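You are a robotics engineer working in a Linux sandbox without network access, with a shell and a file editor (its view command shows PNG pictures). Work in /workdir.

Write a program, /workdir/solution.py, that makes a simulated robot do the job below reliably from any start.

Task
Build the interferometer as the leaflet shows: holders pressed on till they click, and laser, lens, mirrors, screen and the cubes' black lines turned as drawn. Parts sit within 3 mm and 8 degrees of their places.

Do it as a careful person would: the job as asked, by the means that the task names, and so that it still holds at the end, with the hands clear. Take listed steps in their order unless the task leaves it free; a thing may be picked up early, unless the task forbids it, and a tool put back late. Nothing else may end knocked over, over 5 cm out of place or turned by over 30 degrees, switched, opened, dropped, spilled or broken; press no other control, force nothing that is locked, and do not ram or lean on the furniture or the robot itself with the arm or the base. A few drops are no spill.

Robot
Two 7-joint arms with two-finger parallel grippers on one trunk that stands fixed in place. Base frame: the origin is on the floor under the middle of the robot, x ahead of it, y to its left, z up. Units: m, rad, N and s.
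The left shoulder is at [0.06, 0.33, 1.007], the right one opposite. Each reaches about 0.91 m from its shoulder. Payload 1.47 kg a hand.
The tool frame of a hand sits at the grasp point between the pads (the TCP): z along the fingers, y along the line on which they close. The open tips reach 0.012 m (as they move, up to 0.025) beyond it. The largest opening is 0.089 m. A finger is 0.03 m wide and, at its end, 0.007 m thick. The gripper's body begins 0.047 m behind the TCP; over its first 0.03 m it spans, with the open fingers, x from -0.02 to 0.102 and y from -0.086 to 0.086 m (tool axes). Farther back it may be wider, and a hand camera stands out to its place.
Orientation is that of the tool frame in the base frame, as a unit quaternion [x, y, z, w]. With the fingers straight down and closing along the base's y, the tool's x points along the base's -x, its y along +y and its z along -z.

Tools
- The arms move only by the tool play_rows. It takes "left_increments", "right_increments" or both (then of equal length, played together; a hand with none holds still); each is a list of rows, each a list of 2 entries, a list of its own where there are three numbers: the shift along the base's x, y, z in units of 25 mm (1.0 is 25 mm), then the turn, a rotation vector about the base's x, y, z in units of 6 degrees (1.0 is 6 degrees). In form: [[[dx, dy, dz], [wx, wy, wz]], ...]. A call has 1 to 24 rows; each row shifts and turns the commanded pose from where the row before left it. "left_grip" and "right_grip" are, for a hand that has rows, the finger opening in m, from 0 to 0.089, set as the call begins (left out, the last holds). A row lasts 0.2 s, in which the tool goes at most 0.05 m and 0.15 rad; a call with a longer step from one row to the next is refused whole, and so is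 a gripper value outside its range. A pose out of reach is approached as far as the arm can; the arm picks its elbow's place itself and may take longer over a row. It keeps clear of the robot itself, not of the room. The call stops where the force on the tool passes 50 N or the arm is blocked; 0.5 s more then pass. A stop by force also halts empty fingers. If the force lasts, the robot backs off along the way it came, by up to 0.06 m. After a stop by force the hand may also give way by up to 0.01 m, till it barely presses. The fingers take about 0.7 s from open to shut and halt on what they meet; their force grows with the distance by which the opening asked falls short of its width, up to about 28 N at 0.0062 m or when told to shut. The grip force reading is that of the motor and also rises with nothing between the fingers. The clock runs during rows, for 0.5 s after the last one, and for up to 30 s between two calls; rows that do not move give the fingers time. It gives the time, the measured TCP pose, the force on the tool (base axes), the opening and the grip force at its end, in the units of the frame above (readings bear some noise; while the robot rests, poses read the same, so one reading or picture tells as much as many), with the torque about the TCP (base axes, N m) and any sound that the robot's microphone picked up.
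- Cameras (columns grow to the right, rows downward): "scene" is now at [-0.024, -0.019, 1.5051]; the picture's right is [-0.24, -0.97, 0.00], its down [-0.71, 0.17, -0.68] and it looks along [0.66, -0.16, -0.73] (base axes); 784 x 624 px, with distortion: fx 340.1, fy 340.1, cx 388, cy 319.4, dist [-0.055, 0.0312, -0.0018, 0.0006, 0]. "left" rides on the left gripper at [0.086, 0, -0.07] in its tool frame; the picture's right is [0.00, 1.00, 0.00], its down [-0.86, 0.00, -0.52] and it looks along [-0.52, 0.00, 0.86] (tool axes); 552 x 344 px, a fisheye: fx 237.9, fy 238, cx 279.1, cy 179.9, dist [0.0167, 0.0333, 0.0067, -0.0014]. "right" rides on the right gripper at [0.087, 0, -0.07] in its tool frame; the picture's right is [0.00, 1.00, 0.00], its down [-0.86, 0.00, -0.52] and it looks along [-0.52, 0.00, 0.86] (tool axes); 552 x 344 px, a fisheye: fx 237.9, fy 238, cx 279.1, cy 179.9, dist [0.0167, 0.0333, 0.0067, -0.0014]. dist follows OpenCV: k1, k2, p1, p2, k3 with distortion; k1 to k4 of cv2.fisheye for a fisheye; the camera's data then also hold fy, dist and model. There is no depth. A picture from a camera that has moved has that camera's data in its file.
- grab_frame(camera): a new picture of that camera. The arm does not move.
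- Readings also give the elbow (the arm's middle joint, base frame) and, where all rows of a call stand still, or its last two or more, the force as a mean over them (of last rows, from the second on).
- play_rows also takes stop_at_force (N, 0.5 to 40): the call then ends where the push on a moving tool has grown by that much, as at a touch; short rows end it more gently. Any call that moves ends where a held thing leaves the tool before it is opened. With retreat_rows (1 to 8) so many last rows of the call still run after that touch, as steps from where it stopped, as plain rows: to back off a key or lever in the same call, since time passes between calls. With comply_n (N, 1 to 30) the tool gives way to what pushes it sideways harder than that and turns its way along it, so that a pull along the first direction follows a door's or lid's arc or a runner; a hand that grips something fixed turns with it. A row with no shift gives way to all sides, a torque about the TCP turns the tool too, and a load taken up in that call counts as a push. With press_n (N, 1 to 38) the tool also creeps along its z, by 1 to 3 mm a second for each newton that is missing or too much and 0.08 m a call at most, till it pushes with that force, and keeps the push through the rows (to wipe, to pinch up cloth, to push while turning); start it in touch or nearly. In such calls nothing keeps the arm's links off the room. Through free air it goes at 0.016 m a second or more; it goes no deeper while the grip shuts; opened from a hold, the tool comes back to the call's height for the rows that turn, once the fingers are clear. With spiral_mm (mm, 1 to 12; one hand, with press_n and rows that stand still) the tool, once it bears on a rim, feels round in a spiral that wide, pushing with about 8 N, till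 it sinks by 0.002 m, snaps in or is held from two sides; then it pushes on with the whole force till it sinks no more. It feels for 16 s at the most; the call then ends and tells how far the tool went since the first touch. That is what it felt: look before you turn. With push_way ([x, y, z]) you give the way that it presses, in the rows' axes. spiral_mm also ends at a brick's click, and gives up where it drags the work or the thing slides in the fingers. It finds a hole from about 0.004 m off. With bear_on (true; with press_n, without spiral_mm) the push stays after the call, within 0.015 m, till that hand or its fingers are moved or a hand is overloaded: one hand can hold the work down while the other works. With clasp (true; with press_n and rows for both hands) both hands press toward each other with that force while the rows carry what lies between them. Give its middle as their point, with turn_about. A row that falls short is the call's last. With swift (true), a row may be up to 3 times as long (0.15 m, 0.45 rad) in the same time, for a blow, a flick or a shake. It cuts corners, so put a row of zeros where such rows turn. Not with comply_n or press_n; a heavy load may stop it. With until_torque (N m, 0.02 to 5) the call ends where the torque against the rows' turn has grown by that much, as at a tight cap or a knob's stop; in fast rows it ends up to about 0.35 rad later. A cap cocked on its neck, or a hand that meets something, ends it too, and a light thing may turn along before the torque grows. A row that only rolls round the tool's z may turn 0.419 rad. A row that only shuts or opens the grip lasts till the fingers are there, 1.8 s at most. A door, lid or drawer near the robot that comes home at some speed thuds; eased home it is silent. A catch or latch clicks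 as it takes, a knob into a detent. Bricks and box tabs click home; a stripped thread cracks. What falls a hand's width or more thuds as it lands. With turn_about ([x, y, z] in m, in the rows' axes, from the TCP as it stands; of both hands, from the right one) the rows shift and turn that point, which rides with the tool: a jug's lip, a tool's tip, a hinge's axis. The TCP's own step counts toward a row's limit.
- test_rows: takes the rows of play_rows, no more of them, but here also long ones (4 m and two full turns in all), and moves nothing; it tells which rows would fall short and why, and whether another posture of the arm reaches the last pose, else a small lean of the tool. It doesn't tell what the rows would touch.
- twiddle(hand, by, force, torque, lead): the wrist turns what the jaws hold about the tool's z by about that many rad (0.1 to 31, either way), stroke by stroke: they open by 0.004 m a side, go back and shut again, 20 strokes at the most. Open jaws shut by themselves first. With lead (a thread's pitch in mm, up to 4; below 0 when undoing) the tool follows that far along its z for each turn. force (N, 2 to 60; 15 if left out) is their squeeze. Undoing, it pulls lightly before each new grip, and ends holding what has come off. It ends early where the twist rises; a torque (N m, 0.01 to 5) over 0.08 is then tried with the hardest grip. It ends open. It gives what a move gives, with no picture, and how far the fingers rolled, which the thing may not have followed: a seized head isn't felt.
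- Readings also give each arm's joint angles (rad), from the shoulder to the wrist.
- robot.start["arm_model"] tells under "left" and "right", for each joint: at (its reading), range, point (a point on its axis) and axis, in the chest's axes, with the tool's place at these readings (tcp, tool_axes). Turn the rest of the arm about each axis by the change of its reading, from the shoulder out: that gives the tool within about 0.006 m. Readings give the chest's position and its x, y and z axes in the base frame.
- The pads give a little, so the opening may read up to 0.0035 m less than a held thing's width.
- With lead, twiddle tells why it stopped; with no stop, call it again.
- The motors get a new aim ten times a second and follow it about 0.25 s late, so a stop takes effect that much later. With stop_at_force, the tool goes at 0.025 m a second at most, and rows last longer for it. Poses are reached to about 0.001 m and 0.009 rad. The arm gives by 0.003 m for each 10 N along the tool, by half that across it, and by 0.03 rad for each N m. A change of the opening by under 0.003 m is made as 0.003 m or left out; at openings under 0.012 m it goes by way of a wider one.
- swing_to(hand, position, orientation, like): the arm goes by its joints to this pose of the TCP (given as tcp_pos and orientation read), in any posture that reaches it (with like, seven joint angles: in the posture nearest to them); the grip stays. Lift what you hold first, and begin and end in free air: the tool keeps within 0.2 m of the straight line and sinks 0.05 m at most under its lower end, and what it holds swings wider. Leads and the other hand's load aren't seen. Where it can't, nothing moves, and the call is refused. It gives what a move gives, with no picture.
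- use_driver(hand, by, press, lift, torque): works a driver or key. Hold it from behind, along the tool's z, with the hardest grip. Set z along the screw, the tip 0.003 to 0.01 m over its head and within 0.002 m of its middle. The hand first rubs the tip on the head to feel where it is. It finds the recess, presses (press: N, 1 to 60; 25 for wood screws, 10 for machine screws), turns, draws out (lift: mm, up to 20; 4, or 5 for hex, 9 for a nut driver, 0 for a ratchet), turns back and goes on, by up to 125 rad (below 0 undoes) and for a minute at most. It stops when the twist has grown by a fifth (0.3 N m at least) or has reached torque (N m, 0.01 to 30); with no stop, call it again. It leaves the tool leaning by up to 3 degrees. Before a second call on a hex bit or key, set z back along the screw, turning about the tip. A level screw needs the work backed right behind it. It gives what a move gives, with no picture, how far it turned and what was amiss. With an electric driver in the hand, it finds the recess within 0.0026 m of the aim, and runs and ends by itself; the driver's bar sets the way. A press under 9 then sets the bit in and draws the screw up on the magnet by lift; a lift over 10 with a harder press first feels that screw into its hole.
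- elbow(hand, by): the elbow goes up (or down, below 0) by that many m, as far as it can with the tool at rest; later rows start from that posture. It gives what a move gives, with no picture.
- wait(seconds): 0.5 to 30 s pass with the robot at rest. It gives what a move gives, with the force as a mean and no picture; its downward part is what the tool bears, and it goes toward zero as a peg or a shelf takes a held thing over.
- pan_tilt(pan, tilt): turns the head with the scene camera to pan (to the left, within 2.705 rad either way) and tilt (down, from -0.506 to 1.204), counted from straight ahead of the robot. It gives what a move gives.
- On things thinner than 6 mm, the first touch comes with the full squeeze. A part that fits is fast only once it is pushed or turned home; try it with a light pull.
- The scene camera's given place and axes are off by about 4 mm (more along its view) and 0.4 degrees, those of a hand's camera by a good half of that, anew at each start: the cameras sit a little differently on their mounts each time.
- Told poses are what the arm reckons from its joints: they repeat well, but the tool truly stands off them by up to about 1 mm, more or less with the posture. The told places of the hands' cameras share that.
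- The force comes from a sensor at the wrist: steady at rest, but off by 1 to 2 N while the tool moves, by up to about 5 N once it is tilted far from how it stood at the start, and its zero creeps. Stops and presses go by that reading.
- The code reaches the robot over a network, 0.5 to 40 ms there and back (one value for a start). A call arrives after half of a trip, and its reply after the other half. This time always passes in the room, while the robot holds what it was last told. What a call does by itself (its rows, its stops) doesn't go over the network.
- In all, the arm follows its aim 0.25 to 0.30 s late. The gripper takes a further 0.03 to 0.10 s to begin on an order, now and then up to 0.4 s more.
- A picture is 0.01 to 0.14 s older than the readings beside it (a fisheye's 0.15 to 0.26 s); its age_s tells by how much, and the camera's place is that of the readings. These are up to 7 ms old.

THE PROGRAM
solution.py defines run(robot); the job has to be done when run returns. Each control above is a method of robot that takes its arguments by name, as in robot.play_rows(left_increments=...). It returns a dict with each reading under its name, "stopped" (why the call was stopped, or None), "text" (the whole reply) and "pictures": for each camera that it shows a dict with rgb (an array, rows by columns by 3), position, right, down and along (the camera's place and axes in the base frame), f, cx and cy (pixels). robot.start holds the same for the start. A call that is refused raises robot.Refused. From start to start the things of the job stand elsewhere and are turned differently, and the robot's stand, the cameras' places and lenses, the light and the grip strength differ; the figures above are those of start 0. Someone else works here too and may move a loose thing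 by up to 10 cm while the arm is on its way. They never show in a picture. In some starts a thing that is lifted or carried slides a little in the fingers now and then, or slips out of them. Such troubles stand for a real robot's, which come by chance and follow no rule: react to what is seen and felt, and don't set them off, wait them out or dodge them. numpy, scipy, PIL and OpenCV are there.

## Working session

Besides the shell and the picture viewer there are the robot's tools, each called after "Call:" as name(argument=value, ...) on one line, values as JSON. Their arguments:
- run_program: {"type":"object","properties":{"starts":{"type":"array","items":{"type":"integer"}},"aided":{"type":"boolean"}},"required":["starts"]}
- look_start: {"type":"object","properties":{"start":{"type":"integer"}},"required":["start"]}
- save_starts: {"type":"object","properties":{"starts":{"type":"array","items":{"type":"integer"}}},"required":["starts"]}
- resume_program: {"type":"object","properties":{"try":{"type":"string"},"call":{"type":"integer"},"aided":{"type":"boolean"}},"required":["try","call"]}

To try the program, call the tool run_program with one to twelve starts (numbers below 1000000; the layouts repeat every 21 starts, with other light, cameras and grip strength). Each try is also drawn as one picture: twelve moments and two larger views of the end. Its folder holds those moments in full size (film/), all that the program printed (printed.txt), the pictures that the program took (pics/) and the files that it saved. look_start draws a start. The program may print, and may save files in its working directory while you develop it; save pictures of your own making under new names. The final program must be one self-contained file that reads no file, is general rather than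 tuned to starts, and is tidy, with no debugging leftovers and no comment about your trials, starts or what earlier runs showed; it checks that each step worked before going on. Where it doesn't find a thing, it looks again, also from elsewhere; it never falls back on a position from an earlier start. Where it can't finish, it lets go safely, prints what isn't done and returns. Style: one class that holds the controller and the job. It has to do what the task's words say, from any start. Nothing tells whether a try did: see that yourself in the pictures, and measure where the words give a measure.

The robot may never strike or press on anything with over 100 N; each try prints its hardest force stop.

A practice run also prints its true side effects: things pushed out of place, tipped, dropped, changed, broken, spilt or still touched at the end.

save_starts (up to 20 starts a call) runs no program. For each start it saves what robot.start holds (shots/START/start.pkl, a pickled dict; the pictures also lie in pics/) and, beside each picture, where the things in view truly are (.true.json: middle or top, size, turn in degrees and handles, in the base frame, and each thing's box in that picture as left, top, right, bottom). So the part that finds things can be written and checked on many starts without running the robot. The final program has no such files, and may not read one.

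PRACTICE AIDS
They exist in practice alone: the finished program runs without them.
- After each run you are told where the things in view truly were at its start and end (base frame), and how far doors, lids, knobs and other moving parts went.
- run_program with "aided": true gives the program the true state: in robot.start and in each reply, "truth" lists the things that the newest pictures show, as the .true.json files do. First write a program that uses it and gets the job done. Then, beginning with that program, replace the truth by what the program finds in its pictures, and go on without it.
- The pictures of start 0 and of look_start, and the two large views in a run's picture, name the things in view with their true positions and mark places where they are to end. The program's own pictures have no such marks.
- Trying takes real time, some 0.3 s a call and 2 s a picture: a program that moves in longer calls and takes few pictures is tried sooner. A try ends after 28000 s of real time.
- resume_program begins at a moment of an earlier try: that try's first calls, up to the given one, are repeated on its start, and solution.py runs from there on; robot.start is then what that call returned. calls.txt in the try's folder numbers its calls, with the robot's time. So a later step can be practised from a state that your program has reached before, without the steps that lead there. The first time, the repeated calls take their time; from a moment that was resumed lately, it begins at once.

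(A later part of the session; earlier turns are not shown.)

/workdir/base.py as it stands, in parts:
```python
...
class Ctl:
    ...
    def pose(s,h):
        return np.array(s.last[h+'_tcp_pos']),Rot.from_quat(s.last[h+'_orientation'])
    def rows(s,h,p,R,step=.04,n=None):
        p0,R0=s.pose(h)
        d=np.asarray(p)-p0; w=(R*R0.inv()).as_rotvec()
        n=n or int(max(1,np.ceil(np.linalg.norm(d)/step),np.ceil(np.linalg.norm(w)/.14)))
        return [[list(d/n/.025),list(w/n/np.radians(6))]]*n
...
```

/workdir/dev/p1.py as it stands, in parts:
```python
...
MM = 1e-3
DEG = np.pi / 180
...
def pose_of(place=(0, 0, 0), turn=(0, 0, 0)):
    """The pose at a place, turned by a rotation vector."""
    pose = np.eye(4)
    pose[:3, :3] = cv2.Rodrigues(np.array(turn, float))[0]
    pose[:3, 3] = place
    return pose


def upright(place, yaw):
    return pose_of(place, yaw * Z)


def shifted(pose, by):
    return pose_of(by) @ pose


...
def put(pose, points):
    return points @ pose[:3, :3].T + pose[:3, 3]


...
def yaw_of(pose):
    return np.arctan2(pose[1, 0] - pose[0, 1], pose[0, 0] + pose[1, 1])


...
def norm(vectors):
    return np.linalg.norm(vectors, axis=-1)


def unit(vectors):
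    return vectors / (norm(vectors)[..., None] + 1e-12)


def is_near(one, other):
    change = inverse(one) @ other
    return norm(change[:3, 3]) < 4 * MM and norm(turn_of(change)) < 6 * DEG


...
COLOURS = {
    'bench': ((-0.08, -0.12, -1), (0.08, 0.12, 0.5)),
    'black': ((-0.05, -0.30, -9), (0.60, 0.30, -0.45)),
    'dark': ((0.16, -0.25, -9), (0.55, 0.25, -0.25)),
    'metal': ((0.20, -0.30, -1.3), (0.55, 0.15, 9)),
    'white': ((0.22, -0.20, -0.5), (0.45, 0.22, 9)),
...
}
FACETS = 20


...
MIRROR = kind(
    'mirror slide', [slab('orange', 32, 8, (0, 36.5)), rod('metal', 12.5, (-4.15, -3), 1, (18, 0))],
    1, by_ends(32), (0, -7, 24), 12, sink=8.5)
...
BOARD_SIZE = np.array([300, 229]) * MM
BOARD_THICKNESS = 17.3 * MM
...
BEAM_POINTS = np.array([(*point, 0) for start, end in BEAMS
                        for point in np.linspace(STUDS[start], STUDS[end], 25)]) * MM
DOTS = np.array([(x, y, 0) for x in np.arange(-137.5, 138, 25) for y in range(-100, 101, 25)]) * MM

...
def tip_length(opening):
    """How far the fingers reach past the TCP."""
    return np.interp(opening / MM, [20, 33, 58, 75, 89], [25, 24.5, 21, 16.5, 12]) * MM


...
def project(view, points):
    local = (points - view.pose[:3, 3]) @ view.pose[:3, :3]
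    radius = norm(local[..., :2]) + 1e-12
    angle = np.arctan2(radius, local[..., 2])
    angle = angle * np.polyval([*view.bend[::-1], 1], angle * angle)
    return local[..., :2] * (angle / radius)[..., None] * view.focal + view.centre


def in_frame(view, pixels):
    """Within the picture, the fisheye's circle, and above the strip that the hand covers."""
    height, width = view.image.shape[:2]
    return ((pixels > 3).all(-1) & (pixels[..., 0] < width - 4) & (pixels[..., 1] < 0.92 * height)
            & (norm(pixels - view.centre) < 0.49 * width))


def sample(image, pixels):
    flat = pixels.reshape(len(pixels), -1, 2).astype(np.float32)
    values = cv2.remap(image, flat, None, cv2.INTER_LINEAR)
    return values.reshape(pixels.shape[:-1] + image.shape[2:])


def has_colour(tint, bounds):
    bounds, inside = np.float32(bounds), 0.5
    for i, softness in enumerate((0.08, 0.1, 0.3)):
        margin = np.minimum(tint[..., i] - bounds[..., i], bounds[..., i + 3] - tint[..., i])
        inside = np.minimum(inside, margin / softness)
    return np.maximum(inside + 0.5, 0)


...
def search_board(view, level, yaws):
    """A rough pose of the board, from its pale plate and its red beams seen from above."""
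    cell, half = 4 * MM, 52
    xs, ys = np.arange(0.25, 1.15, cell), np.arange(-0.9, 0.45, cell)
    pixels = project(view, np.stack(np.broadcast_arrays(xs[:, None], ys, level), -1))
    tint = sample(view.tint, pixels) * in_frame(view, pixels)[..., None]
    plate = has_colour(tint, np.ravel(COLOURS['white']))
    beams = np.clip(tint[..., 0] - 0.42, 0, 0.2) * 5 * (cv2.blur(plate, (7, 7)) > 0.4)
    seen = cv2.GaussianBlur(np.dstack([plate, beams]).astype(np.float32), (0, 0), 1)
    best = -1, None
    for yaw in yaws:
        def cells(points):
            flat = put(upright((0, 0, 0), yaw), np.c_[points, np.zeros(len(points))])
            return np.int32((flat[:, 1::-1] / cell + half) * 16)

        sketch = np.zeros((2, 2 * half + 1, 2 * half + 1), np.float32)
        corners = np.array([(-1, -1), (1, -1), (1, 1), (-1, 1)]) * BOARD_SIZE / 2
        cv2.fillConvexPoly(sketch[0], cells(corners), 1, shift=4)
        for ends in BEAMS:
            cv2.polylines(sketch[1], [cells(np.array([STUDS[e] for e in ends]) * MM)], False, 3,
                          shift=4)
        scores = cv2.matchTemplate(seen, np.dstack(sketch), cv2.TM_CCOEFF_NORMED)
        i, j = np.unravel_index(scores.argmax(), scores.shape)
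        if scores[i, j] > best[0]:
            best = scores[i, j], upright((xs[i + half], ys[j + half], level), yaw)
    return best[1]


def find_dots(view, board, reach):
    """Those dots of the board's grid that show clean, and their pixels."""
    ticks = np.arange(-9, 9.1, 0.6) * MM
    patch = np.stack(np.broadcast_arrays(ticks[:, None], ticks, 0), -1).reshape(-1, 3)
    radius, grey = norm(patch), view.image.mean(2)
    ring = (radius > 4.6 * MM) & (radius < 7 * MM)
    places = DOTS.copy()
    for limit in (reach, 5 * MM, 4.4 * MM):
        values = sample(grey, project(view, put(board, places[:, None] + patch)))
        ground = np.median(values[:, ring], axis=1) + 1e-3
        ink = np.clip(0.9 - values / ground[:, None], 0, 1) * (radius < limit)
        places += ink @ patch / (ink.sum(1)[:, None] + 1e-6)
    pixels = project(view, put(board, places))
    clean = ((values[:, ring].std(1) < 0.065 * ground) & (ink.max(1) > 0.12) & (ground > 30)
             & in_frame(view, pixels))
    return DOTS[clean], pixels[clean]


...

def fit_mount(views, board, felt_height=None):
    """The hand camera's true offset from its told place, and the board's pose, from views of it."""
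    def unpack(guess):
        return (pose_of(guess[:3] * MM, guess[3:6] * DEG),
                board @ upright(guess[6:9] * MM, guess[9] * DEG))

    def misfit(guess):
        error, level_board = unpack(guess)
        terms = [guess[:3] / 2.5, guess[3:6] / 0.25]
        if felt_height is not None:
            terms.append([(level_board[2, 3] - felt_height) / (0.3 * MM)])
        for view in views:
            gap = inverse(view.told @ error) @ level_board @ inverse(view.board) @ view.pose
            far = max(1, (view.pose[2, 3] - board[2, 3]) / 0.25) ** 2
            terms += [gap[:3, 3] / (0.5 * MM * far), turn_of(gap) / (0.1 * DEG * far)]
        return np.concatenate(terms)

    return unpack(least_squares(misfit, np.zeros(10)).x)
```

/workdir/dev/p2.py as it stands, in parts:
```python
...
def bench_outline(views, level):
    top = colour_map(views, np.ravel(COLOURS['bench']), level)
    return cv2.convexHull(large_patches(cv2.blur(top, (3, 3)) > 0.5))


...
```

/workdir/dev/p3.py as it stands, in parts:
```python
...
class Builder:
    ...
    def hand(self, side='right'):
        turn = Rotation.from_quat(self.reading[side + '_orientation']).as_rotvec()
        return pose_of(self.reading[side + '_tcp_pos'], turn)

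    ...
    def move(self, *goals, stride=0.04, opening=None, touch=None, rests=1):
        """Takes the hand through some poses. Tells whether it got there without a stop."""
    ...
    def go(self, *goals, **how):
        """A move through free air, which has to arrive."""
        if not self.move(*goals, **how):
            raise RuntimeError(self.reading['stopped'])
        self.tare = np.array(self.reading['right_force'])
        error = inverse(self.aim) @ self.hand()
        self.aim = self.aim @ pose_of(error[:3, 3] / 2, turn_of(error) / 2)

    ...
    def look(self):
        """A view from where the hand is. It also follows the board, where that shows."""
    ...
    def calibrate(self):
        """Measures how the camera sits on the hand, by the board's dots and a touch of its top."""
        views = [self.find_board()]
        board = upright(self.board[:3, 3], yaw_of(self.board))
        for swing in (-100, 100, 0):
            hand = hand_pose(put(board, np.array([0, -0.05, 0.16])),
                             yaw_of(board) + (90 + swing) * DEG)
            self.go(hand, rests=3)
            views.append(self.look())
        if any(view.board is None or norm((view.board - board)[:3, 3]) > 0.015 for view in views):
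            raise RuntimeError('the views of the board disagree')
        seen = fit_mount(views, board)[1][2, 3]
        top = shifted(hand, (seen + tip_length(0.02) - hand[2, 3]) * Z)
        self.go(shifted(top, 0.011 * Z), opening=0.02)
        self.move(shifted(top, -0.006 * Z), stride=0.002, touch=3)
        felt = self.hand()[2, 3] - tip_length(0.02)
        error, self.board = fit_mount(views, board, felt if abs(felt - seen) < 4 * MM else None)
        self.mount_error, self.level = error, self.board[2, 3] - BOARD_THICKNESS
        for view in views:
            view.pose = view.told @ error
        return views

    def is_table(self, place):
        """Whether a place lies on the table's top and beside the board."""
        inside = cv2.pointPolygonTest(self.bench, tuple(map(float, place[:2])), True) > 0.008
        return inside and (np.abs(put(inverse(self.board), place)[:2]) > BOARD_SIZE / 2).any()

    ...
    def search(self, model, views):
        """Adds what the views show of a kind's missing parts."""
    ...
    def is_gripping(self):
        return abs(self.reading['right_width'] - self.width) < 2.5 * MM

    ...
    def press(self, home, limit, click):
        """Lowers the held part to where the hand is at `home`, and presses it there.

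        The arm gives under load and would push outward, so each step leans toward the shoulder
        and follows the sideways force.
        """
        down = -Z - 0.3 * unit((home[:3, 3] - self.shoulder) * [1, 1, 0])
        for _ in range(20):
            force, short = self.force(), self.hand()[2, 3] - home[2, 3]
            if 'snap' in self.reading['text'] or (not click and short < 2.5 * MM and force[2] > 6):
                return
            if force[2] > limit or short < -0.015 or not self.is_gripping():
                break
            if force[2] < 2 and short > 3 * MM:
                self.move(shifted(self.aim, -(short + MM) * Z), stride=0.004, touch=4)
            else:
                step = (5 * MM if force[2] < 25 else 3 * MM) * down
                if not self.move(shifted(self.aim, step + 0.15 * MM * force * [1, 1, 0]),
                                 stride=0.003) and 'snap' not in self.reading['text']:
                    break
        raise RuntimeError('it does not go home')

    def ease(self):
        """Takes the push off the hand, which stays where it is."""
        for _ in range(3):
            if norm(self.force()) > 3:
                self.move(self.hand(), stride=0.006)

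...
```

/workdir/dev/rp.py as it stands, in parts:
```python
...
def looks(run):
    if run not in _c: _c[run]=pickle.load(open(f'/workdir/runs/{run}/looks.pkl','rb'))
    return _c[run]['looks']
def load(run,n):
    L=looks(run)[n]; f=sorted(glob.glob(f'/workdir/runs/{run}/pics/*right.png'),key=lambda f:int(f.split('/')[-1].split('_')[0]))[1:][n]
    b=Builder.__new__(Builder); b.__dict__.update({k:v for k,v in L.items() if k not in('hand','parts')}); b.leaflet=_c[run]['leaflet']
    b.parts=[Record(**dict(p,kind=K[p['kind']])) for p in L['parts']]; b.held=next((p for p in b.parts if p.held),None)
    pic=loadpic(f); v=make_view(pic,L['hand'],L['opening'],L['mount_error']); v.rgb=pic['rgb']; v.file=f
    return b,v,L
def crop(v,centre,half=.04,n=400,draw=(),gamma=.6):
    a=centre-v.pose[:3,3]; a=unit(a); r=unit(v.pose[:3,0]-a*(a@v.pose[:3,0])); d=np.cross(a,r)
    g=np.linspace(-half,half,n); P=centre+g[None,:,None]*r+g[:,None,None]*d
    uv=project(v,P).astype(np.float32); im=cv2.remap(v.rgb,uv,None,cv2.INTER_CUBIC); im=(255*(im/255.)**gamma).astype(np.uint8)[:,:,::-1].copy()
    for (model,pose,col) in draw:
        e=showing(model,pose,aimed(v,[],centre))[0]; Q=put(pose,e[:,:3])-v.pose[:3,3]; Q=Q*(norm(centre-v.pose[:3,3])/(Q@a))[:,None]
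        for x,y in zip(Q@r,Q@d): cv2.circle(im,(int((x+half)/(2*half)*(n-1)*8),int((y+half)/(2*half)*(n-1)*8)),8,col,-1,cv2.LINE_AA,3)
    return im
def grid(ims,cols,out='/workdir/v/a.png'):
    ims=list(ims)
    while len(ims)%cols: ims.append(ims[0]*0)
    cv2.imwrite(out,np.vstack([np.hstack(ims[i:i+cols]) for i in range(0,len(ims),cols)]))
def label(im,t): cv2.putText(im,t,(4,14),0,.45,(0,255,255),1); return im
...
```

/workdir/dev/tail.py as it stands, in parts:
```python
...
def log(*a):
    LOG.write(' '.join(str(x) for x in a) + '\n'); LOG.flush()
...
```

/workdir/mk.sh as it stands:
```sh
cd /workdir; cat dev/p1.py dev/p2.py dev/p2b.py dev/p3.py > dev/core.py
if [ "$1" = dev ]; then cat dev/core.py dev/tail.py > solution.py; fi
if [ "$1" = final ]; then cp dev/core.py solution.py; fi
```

View /workdir/v/a.png

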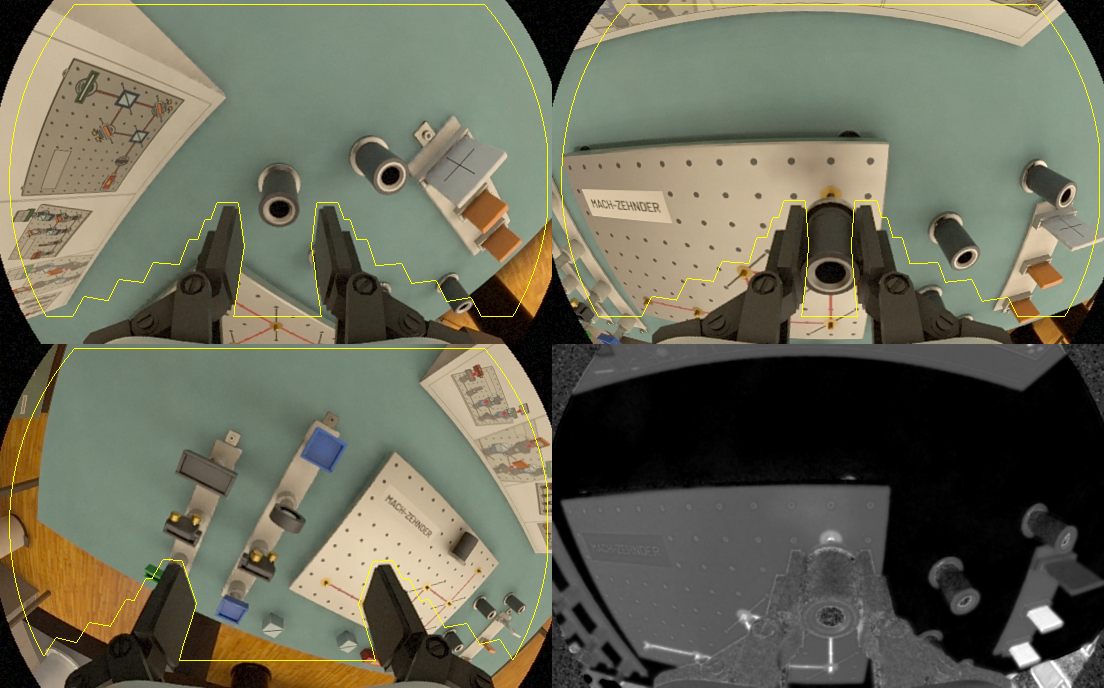

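```bash
cd /workdir && python3 - <<'EOF'
p=open('dev/p1.py').read()
old=p[p.index("def find_dots(view"):p.index("def fit_mount")]
new='''def find_dots(view, board, reach, dots=DOTS):
    """Those dots of the board's grid that show clean, and their pixels."""
    patch = lattice(np.arange(-9, 9.1, 0.6) * MM)
    radius, grey = norm(patch), view.image.mean(2)
    ring = (radius > 4.6 * MM) & (radius < 7 * MM)
    places = dots.copy()
    for limit in (reach, 5 * MM, 4.4 * MM):
        values = sample(grey, project(view, put(board, places[:, None] + patch)))
        ground = np.median(values[:, ring], axis=1) + 1e-3
        ink = np.clip(0.9 - values / ground[:, None], 0, 1) * (radius < limit)
        places += ink @ patch / (ink.sum(1)[:, None] + 1e-6)
    pixels = project(view, put(board, places))
    clean = ((values[:, ring].std(1) < 0.065 * ground) & (ink.max(1) > 0.12) & (ground > 30)
             & in_frame(view, pixels))
    return dots[clean], pixels[clean]


def is_off_by_rows(view, board):
    """Whether the board's rim or its red beams show that a pose is off by whole rows of dots."""
    pixels = project(view, put(board, DOTS))
    bare = has_colour(sample(view.tint, pixels), BENCH_COLOUR) * sample(view.open, pixels)
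    dots, pixels = find_dots(view, board, 5 * MM, NO_DOTS)
    if (bare > 0.5).sum() > 4 or (norm(project(view, put(board, dots)) - pixels) < 1).sum() > 2:
        return True
    shifts = lattice(np.arange(-4, 5) * 25 * MM)[:, None, None]
    across = np.array([0, 1, -1])[:, None] * (X - Y) * 6 * MM
    pixels = project(view, put(board, shifts + BEAM_POINTS[:, None] + across))
    red = sample(view.tint, pixels)[..., 0]
    line = np.clip((red[..., 0] - red[..., 1:].max(2)) / 0.2, 0, 1) * (red.min(2) > 0.2)
    scores = (line * sample(view.open, pixels).min(2)).sum(1)
    return scores.max() > 1.2 * scores[len(scores) // 2] + 8


def fit_board(view, board, reaches=(7 * MM, 5 * MM)):
    """The board's pose in a view from a near guess, or None where its marks don't bear that out."""
    scale = np.array([8 * MM, 8 * MM, 3 * MM, 0.4 * DEG, 0.4 * DEG, 3 * DEG])
    for reach in reaches:
        dots, pixels = find_dots(view, board, reach)
        if len(dots) < 10:
            return None

        def misfit(change):
            trial = board @ pose_of(*np.split(change * scale, 2))
            return np.r_[(project(view, put(trial, dots)) - pixels).ravel() / 0.15, change]

        fit = least_squares(misfit, np.zeros(6), loss='soft_l1')
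        board = board @ pose_of(*np.split(fit.x * scale, 2))
    close = norm(project(view, put(board, dots)) - pixels) < 0.6
    return None if close.sum() < max(10, 0.7 * len(dots)) or is_off_by_rows(view, board) else board


'''
p=p.replace(old,new)
p=p.replace("DOTS = np.array([(x, y, 0) for x in np.arange(-137.5, 138, 25) for y in range(-100, 101, 25)]) * MM",
"""GRID = lattice(np.arange(-162.5, 163, 25) * MM, np.arange(-125, 126, 25) * MM)
DOTS = GRID[(np.abs(GRID[:, :2]) < BOARD_SIZE / 2).all(1)]
NO_DOTS = GRID[(np.abs(GRID[:, :2]) > BOARD_SIZE / 2).any(1)]""")
p=p.replace('''def is_near(''','''def lattice(xs, ys=None):
    """The points of a level grid, as rows."""
    return np.array([(x, y, 0.0) for x in xs for y in (xs if ys is None else ys)])


def is_near(''')
p=p.replace("FACETS = 20\n","BENCH_COLOUR, WHITE = np.ravel(COLOURS['bench']), np.ravel(COLOURS['white'])\nFACETS = 20\n")
p=p.replace("has_colour(tint, np.ravel(COLOURS['white']))","has_colour(tint, WHITE)")
open('dev/p1.py','w').write(p)
p=open('dev/p2.py').read()
p=p.replace("np.ravel(COLOURS['bench'])","BENCH_COLOUR").replace("np.ravel(COLOURS['white'])","WHITE")
open('dev/p2.py','w').write(p)

p=open('dev/p3.py').read()
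old=p[p.index("        seen = fit_mount(views, board)[1][2, 3]"):p.index("    def is_table")]
new='''        seen = fit_mount(views, board)[1][2, 3]
        top = shifted(hand, (seen + tip_length(0.02) - hand[2, 3]) * Z)
        self.go(shifted(top, 0.012 * Z), opening=0.02)
        missed = self.move(shifted(top, -0.012 * Z), stride=0.004, touch=3)
        felt = self.hand()[2, 3] - tip_length(0.02)
        self.go(shifted(hand, -0.04 * Z), opening=0.089, rests=3)
        if missed or self.look().board is None or norm((self.board - board)[:3, 3]) > 0.015:
            raise RuntimeError('its top was not felt where it was seen')
        self.mount_error, self.board = fit_mount(views, board, felt)
        self.level = self.board[2, 3] - BOARD_THICKNESS
        for view in views:
            view.pose = view.told @ self.mount_error
        return views

'''
p=p.replace(old,new)
old=p[p.index("        down = -Z - 0.3 * unit("):p.index("    def ease")]
new='''        down = -Z - 0.3 * unit((home[:3, 3] - self.shoulder) * [1, 1, 0])
        self.move(shifted(home, -2 * MM * Z), stride=0.005, touch=4)
        for _ in range(20):
            force, short = self.force(), self.hand()[2, 3] - home[2, 3]
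            if 'snap' in self.reading['text'] or (not click and short < 2.5 * MM and force[2] > 5):
                return
            if force[2] > limit or short < -0.015 or not self.is_gripping():
                break
            step = (7 * MM if force[2] < limit - 18 else 4 * MM) * down
            arrived = self.move(shifted(self.aim, step + 0.15 * MM * force * [1, 1, 0]), stride=0.004)
            if not arrived and 'snap' not in self.reading['text']:
                break
        raise RuntimeError('it does not go home')

'''
p=p.replace(old,new)
open('dev/p3.py','w').write(p)
EOF
sh mk.sh dev; cd dev; cat > t13.py <<'EOF'
from rp import *
for run in ('010_start26','010_start30','010_start21'):
  out=[]
  for n in range(4,len(looks(run))):
    b,v,L=load(run,n); B=upright((*b.board[:2,3],b.level+BOARD_THICKNESS),yaw_of(b.board))
    f=fit_board(v,B)
    if f is None: out.append('%d:None(%d)'%(n,len(find_dots(v,B,7*MM)[0]))); continue
    miss=sum(not is_off_by_rows(v,f@pose_of((i*.025,j*.025,0))) for i in range(-3,4) for j in range(-3,4) if (i,j)!=(0,0))
    out.append('%d:%d'%(n,miss))
  print(run,*out)
EOF
python3 t13.py
```

```text
010_start26 4:0 5:0 6:0 7:0 8:None(2) 9:0 10:0 11:0 12:0 13:0 14:0 15:0 16:0 17:0 18:0 19:0 20:None(3) 21:0 22:0 23:0 24:0 25:0 26:0 27:3 28:3
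010_start30 4:None(0) 5:0 6:0 7:0 8:9 9:1 10:1 11:1 12:1 13:1 14:1
010_start21 4:0 5:0 6:0 7:0 8:13 9:1 10:1 11:0 12:0 13:0 14:0
```

Call:
run_program(starts=[26,21], aided=true)

```text
start 26: the program ran to its end; ended at 386 s after 249 calls; force stops 2, the hardest at 50 N; side effects: mz lens is still touched; picture: runs/011_start26/film.png
truly, at the start (base frame, m): breadboard middle [0.671, -0.311, 0.752], turned -103.0 degrees; laser cradle middle [0.717, -0.004, 0.773], turned -98.0 degrees; lens post middle [0.705, -0.093, 0.785], turned -98.0 degrees; cube table middle [0.563, -0.074, 0.773], turned -98.0 degrees; kinematic mount middle [0.644, -0.085, 0.783], turned -98.0 degrees; kinematic mount middle [0.656, 0.004, 0.783], turned -98.0 degrees; cube table middle [0.777, -0.103, 0.773], turned -98.0 degrees; screen clip middle [0.575, 0.015, 0.775], turned -98.0 degrees; laser module middle [0.485, -0.361, 0.752], turned -99.0 degrees; beam splitter cube middle [0.516, -0.145, 0.752], turned -106.0 degrees; mirror slide middle [0.503, -0.639, 0.763], turned -98.0 degrees; beam splitter cube middle [0.517, -0.278, 0.752], turned -107.0 degrees; mirror slide middle [0.568, -0.647, 0.763], turned -98.0 degrees; viewing screen middle [0.632, -0.656, 0.77], turned -98.0 degrees; click-on post holder middle [0.515, -0.491, 0.761], turned -116.0 degrees; click-on post holder middle [0.568, -0.509, 0.761], turned -93.0 degrees
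truly, at the end (base frame, m): breadboard middle [0.671, -0.311, 0.752], turned -103.0 degrees; laser cradle middle [0.717, -0.004, 0.773], turned -98.0 degrees; lens post middle [0.606, -0.247, 0.886], turned -12.0 degrees; cube table middle [0.563, -0.074, 0.773], turned -98.0 degrees; kinematic mount middle [0.644, -0.085, 0.783], turned -98.0 degrees; kinematic mount middle [0.656, 0.004, 0.783], turned -98.0 degrees; cube table middle [0.777, -0.103, 0.773], turned -98.0 degrees; screen clip middle [0.575, 0.015, 0.775], turned -98.0 degrees; laser module middle [0.485, -0.361, 0.752], turned -99.0 degrees; beam splitter cube middle [0.516, -0.145, 0.752], turned -106.0 degrees; mirror slide middle [0.503, -0.639, 0.763], turned -98.0 degrees; beam splitter cube middle [0.517, -0.278, 0.752], turned -107.0 degrees; mirror slide middle [0.568, -0.647, 0.763], turned -98.0 degrees; viewing screen middle [0.632, -0.656, 0.77], turned -98.0 degrees; click-on post holder middle [0.605, -0.257, 0.778], turned -98.0 degrees; click-on post holder middle [0.571, -0.403, 0.778], turned -99.0 degrees
the holder at the near mirror: stopped in row 5 (right hand): the held thing left the tool; the commanded pose is now the measured one
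the lens post at the lens: it does not go home
the lens post at the lens: it does not go home
the lens post at the lens: it does not go home
the lens post at the lens: it does not go home
the lens post at the lens: it does not go home
the lens post at the lens: it does not go home
^^^^^^^^^^^^^^^^^^^^^^^^^^^^^^^^^^^^^^^^^^^^^^^^^^^^^^^^^^^^
  File "solution.py", line 1166, in insist
    raise RuntimeError(f'gave up on {what}')
RuntimeError: gave up on the lens post at the lens

real 915 s, cpu 64 s, calls 249

start 21: the program ran to its end; ended at 709 s after 458 calls; force stops 1, the hardest at 55 N; side effects: mz mirror0 is still touched; picture: runs/011_start21/film.png
truly, at the start (base frame, m): breadboard middle [0.693, -0.217, 0.752], turned -93.0 degrees; laser cradle middle [0.728, 0.07, 0.773], turned -92.0 degrees; lens post middle [0.725, -0.02, 0.785], turned -92.0 degrees; cube table middle [0.581, -0.016, 0.773], turned -92.0 degrees; kinematic mount middle [0.663, -0.019, 0.783], turned -92.0 degrees; kinematic mount middle [0.666, 0.071, 0.783], turned -92.0 degrees; cube table middle [0.797, -0.023, 0.773], turned -92.0 degrees; screen clip middle [0.584, 0.074, 0.775], turned -92.0 degrees; laser module middle [0.534, -0.364, 0.752], turned -71.0 degrees; beam splitter cube middle [0.548, -0.116, 0.752], turned -84.0 degrees; mirror slide middle [0.579, -0.583, 0.763], turned -92.0 degrees; beam splitter cube middle [0.542, -0.288, 0.752], turned -84.0 degrees; mirror slide middle [0.644, -0.585, 0.763], turned -92.0 degrees; viewing screen middle [0.709, -0.587, 0.77], turned -92.0 degrees; click-on post holder middle [0.547, -0.431, 0.761], turned -79.0 degrees; click-on post holder middle [0.605, -0.407, 0.761], turned -75.0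 degrees
truly, at the end (base frame, m): breadboard middle [0.692, -0.217, 0.752], turned -93.0 degrees; laser cradle middle [0.621, -0.101, 0.797], turned -92.0 degrees; lens post middle [0.618, -0.176, 0.809], turned -3.0 degrees; cube table middle [0.614, -0.25, 0.797], turned -3.0 degrees; kinematic mount middle [0.602, -0.331, 0.807], turned 132.0 degrees; kinematic mount middle [0.695, -0.249, 0.807], turned -48.0 degrees; cube table middle [0.684, -0.329, 0.797], turned -4.0 degrees; screen clip middle [0.758, -0.334, 0.799], turned -94.0 degrees; laser module middle [0.62, -0.106, 0.832], turned -92.0 degrees; beam splitter cube middle [0.685, -0.329, 0.832], turned -94.0 degrees; mirror slide middle [0.61, -0.326, 0.904], turned 132.0 degrees; beam splitter cube middle [0.614, -0.25, 0.832], turned -93.0 degrees; mirror slide middle [0.689, -0.255, 0.838], turned -47.0 degrees; viewing screen middle [0.758, -0.334, 0.845], turned -94.0 degrees; click-on post holder middle [0.622, -0.101, 0.778], turned 2.0 degrees; click-on post holder middle [0.614, -0.25, 0.778], turned -98.0 degrees
the mirror slide at the far mirror: it does not sit as drawn
the mirror slide at the near mirror: it does not sit in the fingers as it should
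the mirror slide at the near mirror: it does not sit in the fingers as it should
the mirror slide at the near mirror: it does not sit in the fingers as it should
the mirror slide at the near mirror: it does not sit in the fingers as it should
the mirror slide at the near mirror: it does not sit in the fingers as it should
the mirror slide at the near mirror: it does not sit in the fingers as it should
^^^^^^^^^^^^^^^^^^^^^^^^^^^^^^^^^^^^^^^^^^^^^^^^^^
  File "solution.py", line 1166, in insist
    raise RuntimeError(f'gave up on {what}')
RuntimeError: gave up on the mirror slide at the near mirror

real 1545 s, cpu 91 s, calls 458
```

```bash
cd /workdir; sed -n '/^== holder@near/,$p' runs/011_start26/log.txt | grep -v "^- \(recover\|fit\)\|board (" | awk '/== holder@first/{skip=1} /== lens post/{skip=0} !skip' | head -95 | cut -c1-190
```

```text
== holder@near mirror
- approach
  #85 t160 12 [568.6 -509.1 826.0] e [0.2 0.1 0.1] F [0.2 -0.1 0.0] M [0.03 0.04 -0.01] w38.9   
  #86 look 18
    locate holder 0.65 (0.3 0.1 0.5 | -0.1 -0.1 8.3)
    plan lean 0 width 25.0
- take
  #87 t162 2 [569.3 -509.4 814.1] e [0.5 -0.4 -0.2] F [0.3 0.1 0.0] M [-0.03 0.05 -0.01] w38.9   
  #88 t164 10 [568.6 -509.4 772.0] e [-0.2 -0.4 -0.0] F [0.1 0.0 0.3] M [0.00 0.03 0.00] w38.9 T  
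  #89 t165 2 [568.8 -509.4 772.3] e [0.0 -0.4 0.3] F [0.2 0.0 0.3] M [-0.01 0.05 -0.01] w38.9   
  #90 t167 3 [568.8 -509.4 772.6] e [0.0 -0.2 0.4] F [0.9 -0.3 0.9] M [-0.01 0.05 0.01] w24.8   
  #91 t168 3 [569.5 -508.5 781.2] e [0.7 0.5 -0.3] F [0.4 0.0 -0.6] M [0.01 0.06 -0.01] w24.8   
- carry
  #92 t169 15 [569.2 -509.0 872.3] e [-1.7 -106.2 54.0] F [0.1 0.0 0.0] M [0.00 0.03 -0.01] w14.9  stopped in row 5 (right hand): the held thing left the tool 
!! ['holder@near mirror', 'carry'] stopped in row 5 (right hand): the held thing left the tool; the commanded pose is now the measured one
  #93 t170 2 [569.5 -509.1 872.2] e [0.3 -0.1 -0.1] F [0.2 0.0 0.0] M [0.00 0.06 -0.01] w14.9   
== holder@near mirror
- survey
  #94 t174 15 [707.4 -82.9 941.2] e [0.1 0.6 0.9] F [0.3 0.3 0.2] M [-0.03 0.06 -0.01] w88.8   
  #95 look 19
  #96 t177 10 [492.0 -254.5 941.8] e [-0.1 0.1 0.6] F [0.1 0.3 0.1] M [-0.04 0.04 -0.02] w88.8   
  #97 look 20
  #98 t180 11 [496.4 -548.3 941.4] e [0.3 -0.2 0.0] F [0.1 0.1 0.3] M [0.00 0.06 -0.01] w88.8   
  #99 look 21
  #100 t182 8 [677.7 -551.7 939.9] e [0.2 0.5 -0.1] F [0.0 0.2 0.1] M [-0.03 0.01 0.00] w88.8   
  #101 look 22
    parts cube ta:0.66 cube ta:0.64 screen :0.55 laser:0.68 mirror :0.61 mirror :0.61 beam sp:0.48 beam sp:0.47 laser c:0.70 kinemat:0.48 kinemat:0.43 holder:0.57 holder:0.53 holder:0.52 hol
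- approach
  #102 t186 9 [568.1 -509.2 825.7] e [-0.1 0.1 -0.1] F [0.2 0.0 0.2] M [0.00 0.04 0.00] w38.9   
  #103 look 23
    locate holder 0.67 (-0.3 -0.3 0.5 | -0.0 -0.2 0.4)
    plan lean 0 width 25.0
- take
  #104 t187 2 [568.0 -509.2 814.3] e [0.1 0.3 -0.0] F [0.2 0.0 0.3] M [0.01 0.05 0.01] w38.9   
  #105 t189 10 [568.0 -509.8 772.3] e [0.1 -0.3 0.3] F [0.3 0.1 0.1] M [-0.01 0.05 0.00] w38.9 T  
  #106 t190 2 [568.1 -509.9 772.5] e [0.2 -0.4 0.5] F [0.2 0.2 0.2] M [-0.02 0.05 0.00] w38.9   
  #107 t192 3 [568.1 -509.9 772.5] e [0.1 -0.2 0.2] F [0.2 0.1 0.3] M [-0.01 0.04 0.00] w25.7   
  #108 t193 3 [568.0 -509.6 781.7] e [0.1 -0.1 0.2] F [0.1 0.1 -0.6] M [0.00 0.04 0.00] w25.7   
- carry
  #109 t196 15 [571.0 -402.6 819.2] e [0.0 0.6 0.1] F [0.2 0.0 -0.5] M [0.00 0.03 0.00] w25.7   
  #110 look 24
    like 0.63
    like 0.63
    grip change [0.0 0.6 -0.1] contact [0.1 0.2 -0.2]
  #111 t198 3 [571.0 -402.6 801.1] e [-0.1 0.4 0.2] F [0.2 0.0 -0.4] M [0.00 0.03 -0.01] w25.7   
- press
  #112 t199 4 [571.6 -402.7 796.5] e [0.5 0.3 9.1] F [0.0 0.1 0.4] M [-0.03 0.05 -0.01] w25.7 T stopped in row 4 TOUCH 
  #113 t200 3 [571.8 -402.7 795.3] e [2.3 -0.3 5.8] F [-1.2 0.4 9.0] M [-0.02 0.07 -0.01] w25.7   
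  #114 t202 3 [571.2 -403.3 793.3] e [4.0 -1.3 10.8] F [-1.2 -0.9 16.5] M [-0.01 0.09 0.01] w25.7   
  #115 t203 3 [571.2 -403.1 790.1] e [6.3 -1.2 14.6] F [-0.3 -1.2 21.4] M [-0.03 0.06 -0.02] w25.7   
  #116 t204 3 [571.1 -403.1 786.8] e [8.3 -1.3 18.3] F [1.0 -0.1 0.1] M [0.06 0.07 0.07] w25.7  heard: snap stopped in row 3 (right hand): the force on the tool passed its limit at 50 N (the
  #117 t205 3 [571.0 -403.1 786.8] e [-0.1 0.0 0.0] F [0.2 0.0 0.1] M [-0.01 0.04 -0.01] w38.9   
  #118 t207 8 [571.6 -403.1 843.7] e [0.6 0.0 0.1] F [0.1 0.1 0.0] M [-0.02 0.03 -0.01] w38.9   
- check
  #119 look 25
    locate holder 0.72 (0.3 -0.1 0.1 | -0.1 0.0 0.9)
== lens post@lens
- approach
  #182 t300 9 [704.2 -92.8 868.0] e [0.2 0.1 -0.5] F [0.2 0.1 0.2] M [-0.02 0.04 0.01] w48.1   
  #183 look 35
    locate lens post 0.66 (-0.2 -1.0 0.6 | -0.2 -0.0 0.1)
    plan lean 2 width 33.5
- take
  #184 t301 2 [704.9 -93.4 857.2] e [0.2 -0.2 0.1] F [0.1 0.1 0.2] M [-0.02 0.02 0.00] w48.1   
  #185 t303 9 [704.7 -93.5 817.7] e [0.0 -0.3 -0.6] F [0.1 0.1 0.3] M [-0.02 0.04 0.00] w48.1 T  
  #186 t304 2 [704.7 -93.4 817.9] e [0.0 -0.2 -0.4] F [0.1 0.1 0.3] M [-0.01 0.04 0.01] w48.1   
  #187 t305 3 [704.7 -93.4 818.0] e [0.0 -0.1 -0.1] F [0.1 0.1 0.4] M [-0.02 0.02 0.00] w32.4   
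  #188 t307 6 [704.9 -93.5 851.2] e [0.2 -0.3 -0.1] F [0.0 0.2 -0.5] M [-0.01 0.02 -0.01] w32.4   
- carry
  #189 t312 21 [603.7 -257.7 894.8] e [-0.8 0.1 -0.1] F [0.1 0.1 -0.5] M [-0.01 0.03 0.01] w32.4   
  #190 look 36
    like 0.47
    like 0.49
    grip change [0.2 0.5 0.4] contact [0.7 0.1 -0.2]
  #191 t313 3 [603.9 -257.5 875.9] e [0.0 0.3 -0.6] F [0.2 0.0 -0.5] M [0.00 0.06 0.02] w32.4   
  #192 t314 2 [603.9 -257.7 876.7] e [0.0 0.1 0.2] F [0.1 0.0 -0.6] M [0.00 0.04 0.01] w32.4   
- press
  #193 t317 9 [604.0 -257.8 846.2] e [0.1 0.0 6.7] F [0.1 0.1 -0.1] M [0.00 0.07 -0.01] w32.7 T stopped in row 9 TOUCH 
  #194 t318 3 [603.9 -257.8 846.2] e [1.1 0.1 4.0] F [-0.8 0.1 6.4] M [-0.02 0.15 0.00] w32.7   
  #195 t319 3 [603.8 -257.6 846.1] e [2.3 0.5 7.9] F [-1.9 -0.5 12.4] M [-0.08 0.26 0.00] w32.7   
  #196 t320 3 [604.0 -257.5 845.9] e [4.0 0.8 11.7] F [-1.2 0.4 17.5] M [-0.02 0.25 -0.01] w32.7   
!! ['lens post@lens', 'press'] it does not go home
  #197 t322 4 [604.1 -257.4 845.9] e [0.1 0.1 0.0] F [0.2 -0.2 0.5] M [-0.02 0.06 -0.01] w32.7   
  #198 t324 7 [604.2 -257.3 912.1] e [0.1 0.1 -0.1] F [0.2 0.1 -0.7] M [0.00 0.04 -0.01] w32.7   
== lens post@lens
- carry
  #199 t325 6 [603.6 -257.9 894.6] e [-0.3 -0.1 0.1] F [0.0 0.0 -0.5] M [0.00 0.02 0.00] w32.7   
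  #200 look 37
    like 0.33
    like 0.54
    grip change [-0.1 -3.5 -0.1] contact [-8.7 0.1 9.7]
  #201 t328 8 [605.0 -250.7 904.4] e [-0.2 -0.1 -0.2] F [0.2 0.1 -0.5] M [-0.01 0.05 0.00] w32.7   
  #202 look 38
    like 0.54
    like 0.54
```

```bash
cd /workdir && cat > dev/brief.py <<'EOF'
import sys,re
def brief(run):
    L=open(f'/workdir/runs/{run}/log.txt').read().split('\n'); out=[]; ph=''; cur=''; fz=[]
    def flush():
        nonlocal cur,fz
        if fz: cur+=' P[%s]'%' '.join(fz); fz=[]
    for l in L:
        if l.startswith('=='): flush(); out.append(cur); cur=l[3:].replace(' ','')[:22]
        elif l.startswith('- '): flush(); ph=l[2:]; cur+=' SURVEY' if ph=='survey' else ''
        elif l.startswith('!!'): flush(); cur+=' !!'+l.split(']')[-1][:60]
        elif 'locate' in l:
            m=re.search(r'(\d\.\d\d) \((\S+) (\S+) (\S+) \| (\S+) (\S+) (\S+)\)',l); cur+=' %s%s(%s,%s,%s|%s)'%(ph[0].upper(),m[1][1:],m[2],m[3],m[4],m[7])
        elif 'plan lean' in l: cur+=' L%s'%l.split()[2]
        elif ' like ' in l: cur+=' '+l.split()[1][1:]
        elif 'grip change' in l: a=re.findall(r'\[(.*?)\]',l); c=a[1].split(); cur+=' G(%s,%s|%s)'%(c[0],c[2],a[0].split()[1])
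        elif 'board (' in l and 'mount' not in l:
            v=[float(x) for x in re.findall(r'-?\d+\.\d',l)]
            if max(map(abs,v[:2]))>4.5: cur+=' BOARD(%.0f,%.0f,%.0f)'%(v[0],v[1],v[5])
        elif ph=='press' and ' F [' in l:
            z=re.search(r'\[\S+ \S+ (\S+)\] e',l)[1]; f=re.search(r'F \[\S+ \S+ (\S+)\]',l)[1]
            if len(fz)==0: z0=float(z)
            fz.append('%.1f:%.0f%s'%(z0-float(z),float(f),'S' if 'SNAP' in l else 'B' if 'blocked' in l else ''))
    flush(); out.append(cur)
    return out
if __name__=='__main__':
    for r in sys.argv[1:]: print('####',r); print('\n'.join(brief(r)))
EOF
python3 dev/brief.py 011_start21
```

```text
#### 011_start21
 SURVEY
holder@screen A.74(-0.3,0.0,-0.0|-7.1) L18 .64 .67 G(0.3,-0.3|0.4) P[0.0:-0 0.2:7 0.5:14 3.4:18 8.9:19S 8.9:1 8.9:0 -48.5:-0] C.72(0.3,0.2,-0.2|-1.0)
holder@secondcube A.73(-0.5,0.2,-0.0|-0.8) L18 .69 .70 G(0.5,0.2|-0.3) P[0.0:1 0.2:9 1.1:17 4.8:19 6.1:27 9.6:27S 9.6:0 9.6:-0 -48.0:-0] C.73(0.5,-0.5,0.4|-2.9)
holder@farmirror A.65(0.4,0.0,0.4|2.6) L0 .62 .69 G(-0.6,0.8|-0.8) P[0.0:0 0.2:9 2.1:14 4.0:21 5.0:28 8.4:0S 8.5:-0 -47.5:0] C.70(0.4,-0.0,-0.1|1.8)
holder@nearmirror A.69(-1.1,-0.4,0.1|-4.0) L0 .63 .65 G(0.4,-0.3|0.4) P[0.0:0 1.0:9 2.5:16 9.0:16S 9.1:-1 9.1:-2 9.1:-1 9.0:-0 -46.9:0] C.69(0.2,0.2,0.4|-0.0)
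holder@firstcube A.67(-0.2,0.1,0.3|4.7) L0 .62 .65 G(-0.1,-0.2|0.5) P[0.0:-1 0.7:7 2.6:15 6.8:19S 6.9:-0 6.9:0 -49.4:-0] C.67(0.2,0.5,0.1|-4.2)
holder@lens A.68(0.5,-0.1,0.2|6.4) L0 .58 .64 G(-0.6,0.1|0.6) P[0.0:0 1.0:8 2.4:15 7.8:16S 7.8:0 7.9:-0 -49.4:0] C.72(0.2,-0.0,0.3|2.2)
holder@laser A.66(-0.0,-0.2,0.3|-3.7) L0 .64 .65 G(0.1,-0.2|-0.1) P[0.0:-1 0.4:7 2.2:15 5.1:18 8.5:23S 8.5:-1 8.4:-0 -48.1:-0] C.69(0.5,-0.1,0.5|-2.8)
lenspost@lens A.61(0.2,-0.1,0.2|0.1) L15 .59 .57 G(0.2,-0.6|0.5) P[0.0:0 0.1:6 0.0:0 0.0:-0 -51.0:-1] C.54(0.1,0.1,-0.2|0.3)
lasercradle@laser A.77(0.5,-0.8,0.0|0.3) L28 .77 .84 G(0.4,0.2|0.0) P[0.0:-1 3.4:-1 6.3:-0 9.7:-0 13.0:0 17.3:1 20.1:2 24.6:1 28.3:1 28.3:7 28.1:-2 28.0:-1 -11.6:-0] C.77(0.6,-1.4,-0.8|0.5)
screenclip@screen A.80(0.3,-0.6,-0.0|-0.6) L5 .51 .53 G(-0.2,0.2|-0.1) .53 .56 G(-0.6,0.2|0.2) .51 .57 G(0.3,0.7|0.2) .55 .55 G(-0.4,-0.3|-0.0) P[0.0:-0 3.9:-1 6.6:0 10.8:0 14.1:1 17.1:1 21.3:1 24.4:2 28.0:2 28.8:7 28.8:0 28.7:-0 -15.8:-1] C.69(0.5,-2.3,-1.0|-0.1)
cubetable@secondcube A.80(-0.8,0.2,-0.1|0.4) L30 .71 .76 G(-0.6,0.2|0.0) P[0.0:2 0.0:8 0.0:2 0.0:2 0.0:2 0.8:-0 -39.4:-1] C.69(0.1,-0.1,-1.2|-0.5)
cubetable@firstcube A.86(-0.9,-0.6,-0.3|-0.5) L0 .59 .59 G(-0.4,-0.1|-0.4) P[0.0:-0 0.0:6 0.0:-0 0.0:-0 -38.3:-1] C.75(-0.1,0.1,-0.2|0.1)
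kinematicmount@farmirr A.50(0.1,-0.8,-0.2|0.4) L13 .62 .63 G(-1.5,-0.3|-1.1) P[0.0:-1 3.1:-1 6.6:-0 9.1:0 13.7:-0 17.6:0 20.9:0 24.2:1 27.7:1 27.8:7 27.8:-2 27.1:-0 -31.8:-1] C.55(-0.3,-0.4,-1.8|1.1)
kinematicmount@nearmir A.64(-0.9,-1.8,-0.2|-1.0) L0 .57 .62 G(-0.7,-0.0|-0.3) P[0.0:-1 0.0:5 0.0:-2 0.0:-0 -59.5:-1] C.61(0.0,-0.4,-1.8|-0.3)
beamsplittercube@secon A.58(0.3,-0.3,-0.1|-0.2) L2 .76 .75 G(-0.5,-0.3|-0.6) P[0.0:-0 0.1:5 0.1:-0 0.1:-0 -34.8:-1] C.73(-0.4,-0.2,-0.0|-1.0)
beamsplittercube@first A.69(0.2,-0.1,0.1|0.8) L2 .72 .70 G(-0.9,0.4|-0.2) P[0.0:-1 0.1:5 0.1:-1 0.1:-1 -34.0:-1] C.77(-0.0,-0.1,-0.4|0.3)
laser@laser A.42(-0.3,0.8,-0.5|-0.6) L0 .44 .45 G(-0.2,0.3|0.3) P[0.0:-1 0.1:5 0.0:-0 0.0:-1 -33.4:-1] C.49(0.6,-1.3,-0.5|1.1)
screen@screen A.46(-0.0,-0.2,-0.3|-0.4) L5 .66 .68 G(-0.5,0.1|-0.2) P[0.0:2 0.0:6 0.0:-0 0.0:-1 -53.1:-1] C.75(0.7,-1.2,0.4|-0.6)
mirrorslide@farmirror A.75(0.4,-0.3,-0.1|0.7) A.55(1.2,-4.8,0.0|-1.1) L28 .75 .73 G(0.0,0.2|-0.1) P[0.0:-0 0.2:4 0.2:-1 0.2:-1 -41.5:-1] C.65(4.0,-0.1,0.7|-0.3) !! it does not sit as drawn
mirrorslide@farmirror A.47(-4.2,-0.0,0.0|0.3) A.33(3.9,-6.1,0.0|-4.9) A.64(0.6,-0.4,-0.1|0.2) A.45(0.6,-5.6,0.0|-1.1) L28 .73 .79 G(-0.1,0.2|-0.2) P[0.0:-0 0.1:4 0.1:-1 0.1:-1 -42.1:-1] C.69(0.0,0.3,-0.2|0.2)
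mirrorslide@nearmirror A.31(-0.1,-0.1,-0.3|-0.7) A.20(-0.0,0.0,0.0|-0.0) L0 .07 .27 !! it does not sit in the fingers as it should
mirrorslide@nearmirror .13 .20 !! it does not sit in the fingers as it should
mirrorslide@nearmirror .11 .11 !! it does not sit in the fingers as it should
mirrorslide@nearmirror .08 .11 !! it does not sit in the fingers as it should
mirrorslide@nearmirror .09 .11 !! it does not sit in the fingers as it should
mirrorslide@nearmirror .10 .21 !! it does not sit in the fingers as it should
```

```bash
cd /workdir/dev && cat > t15.py <<'EOF'
from rp import *
ims=[]
def inhand(run,n):
    b,v,L=load(run,n); P=v.hand@b.grip; m=b.held.kind
    ims.append(label(crop(v,put(P,m.height/2*Z*1.2),.045,330,[(m,P,(0,255,255))]),f'{run[4:]} {n} {L["step"]}'))
for n in (36,37,38,39): inhand('011_start26',n)
Ls=looks('011_start21')
for n,L in enumerate(Ls):
    if L['step'].startswith('mirror') and len(ims)<16:
        b,v,L=load('011_start21',n)
        if b.held: inhand('011_start21',n)
        else:
            c=[p for p in b.parts if p.kind is MIRROR]; p=min(c,key=lambda p:norm(p.pose[:3,3]-v.hand[:3,3]))
            ims.append(label(crop(v,put(p.pose,.018*Z),.045,330,[(MIRROR,p.pose,(0,255,255))]),f'{n} {L["phase"]}'))
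grid(ims,4)
EOF
python3 t15.py
```

```text
(no output)
```

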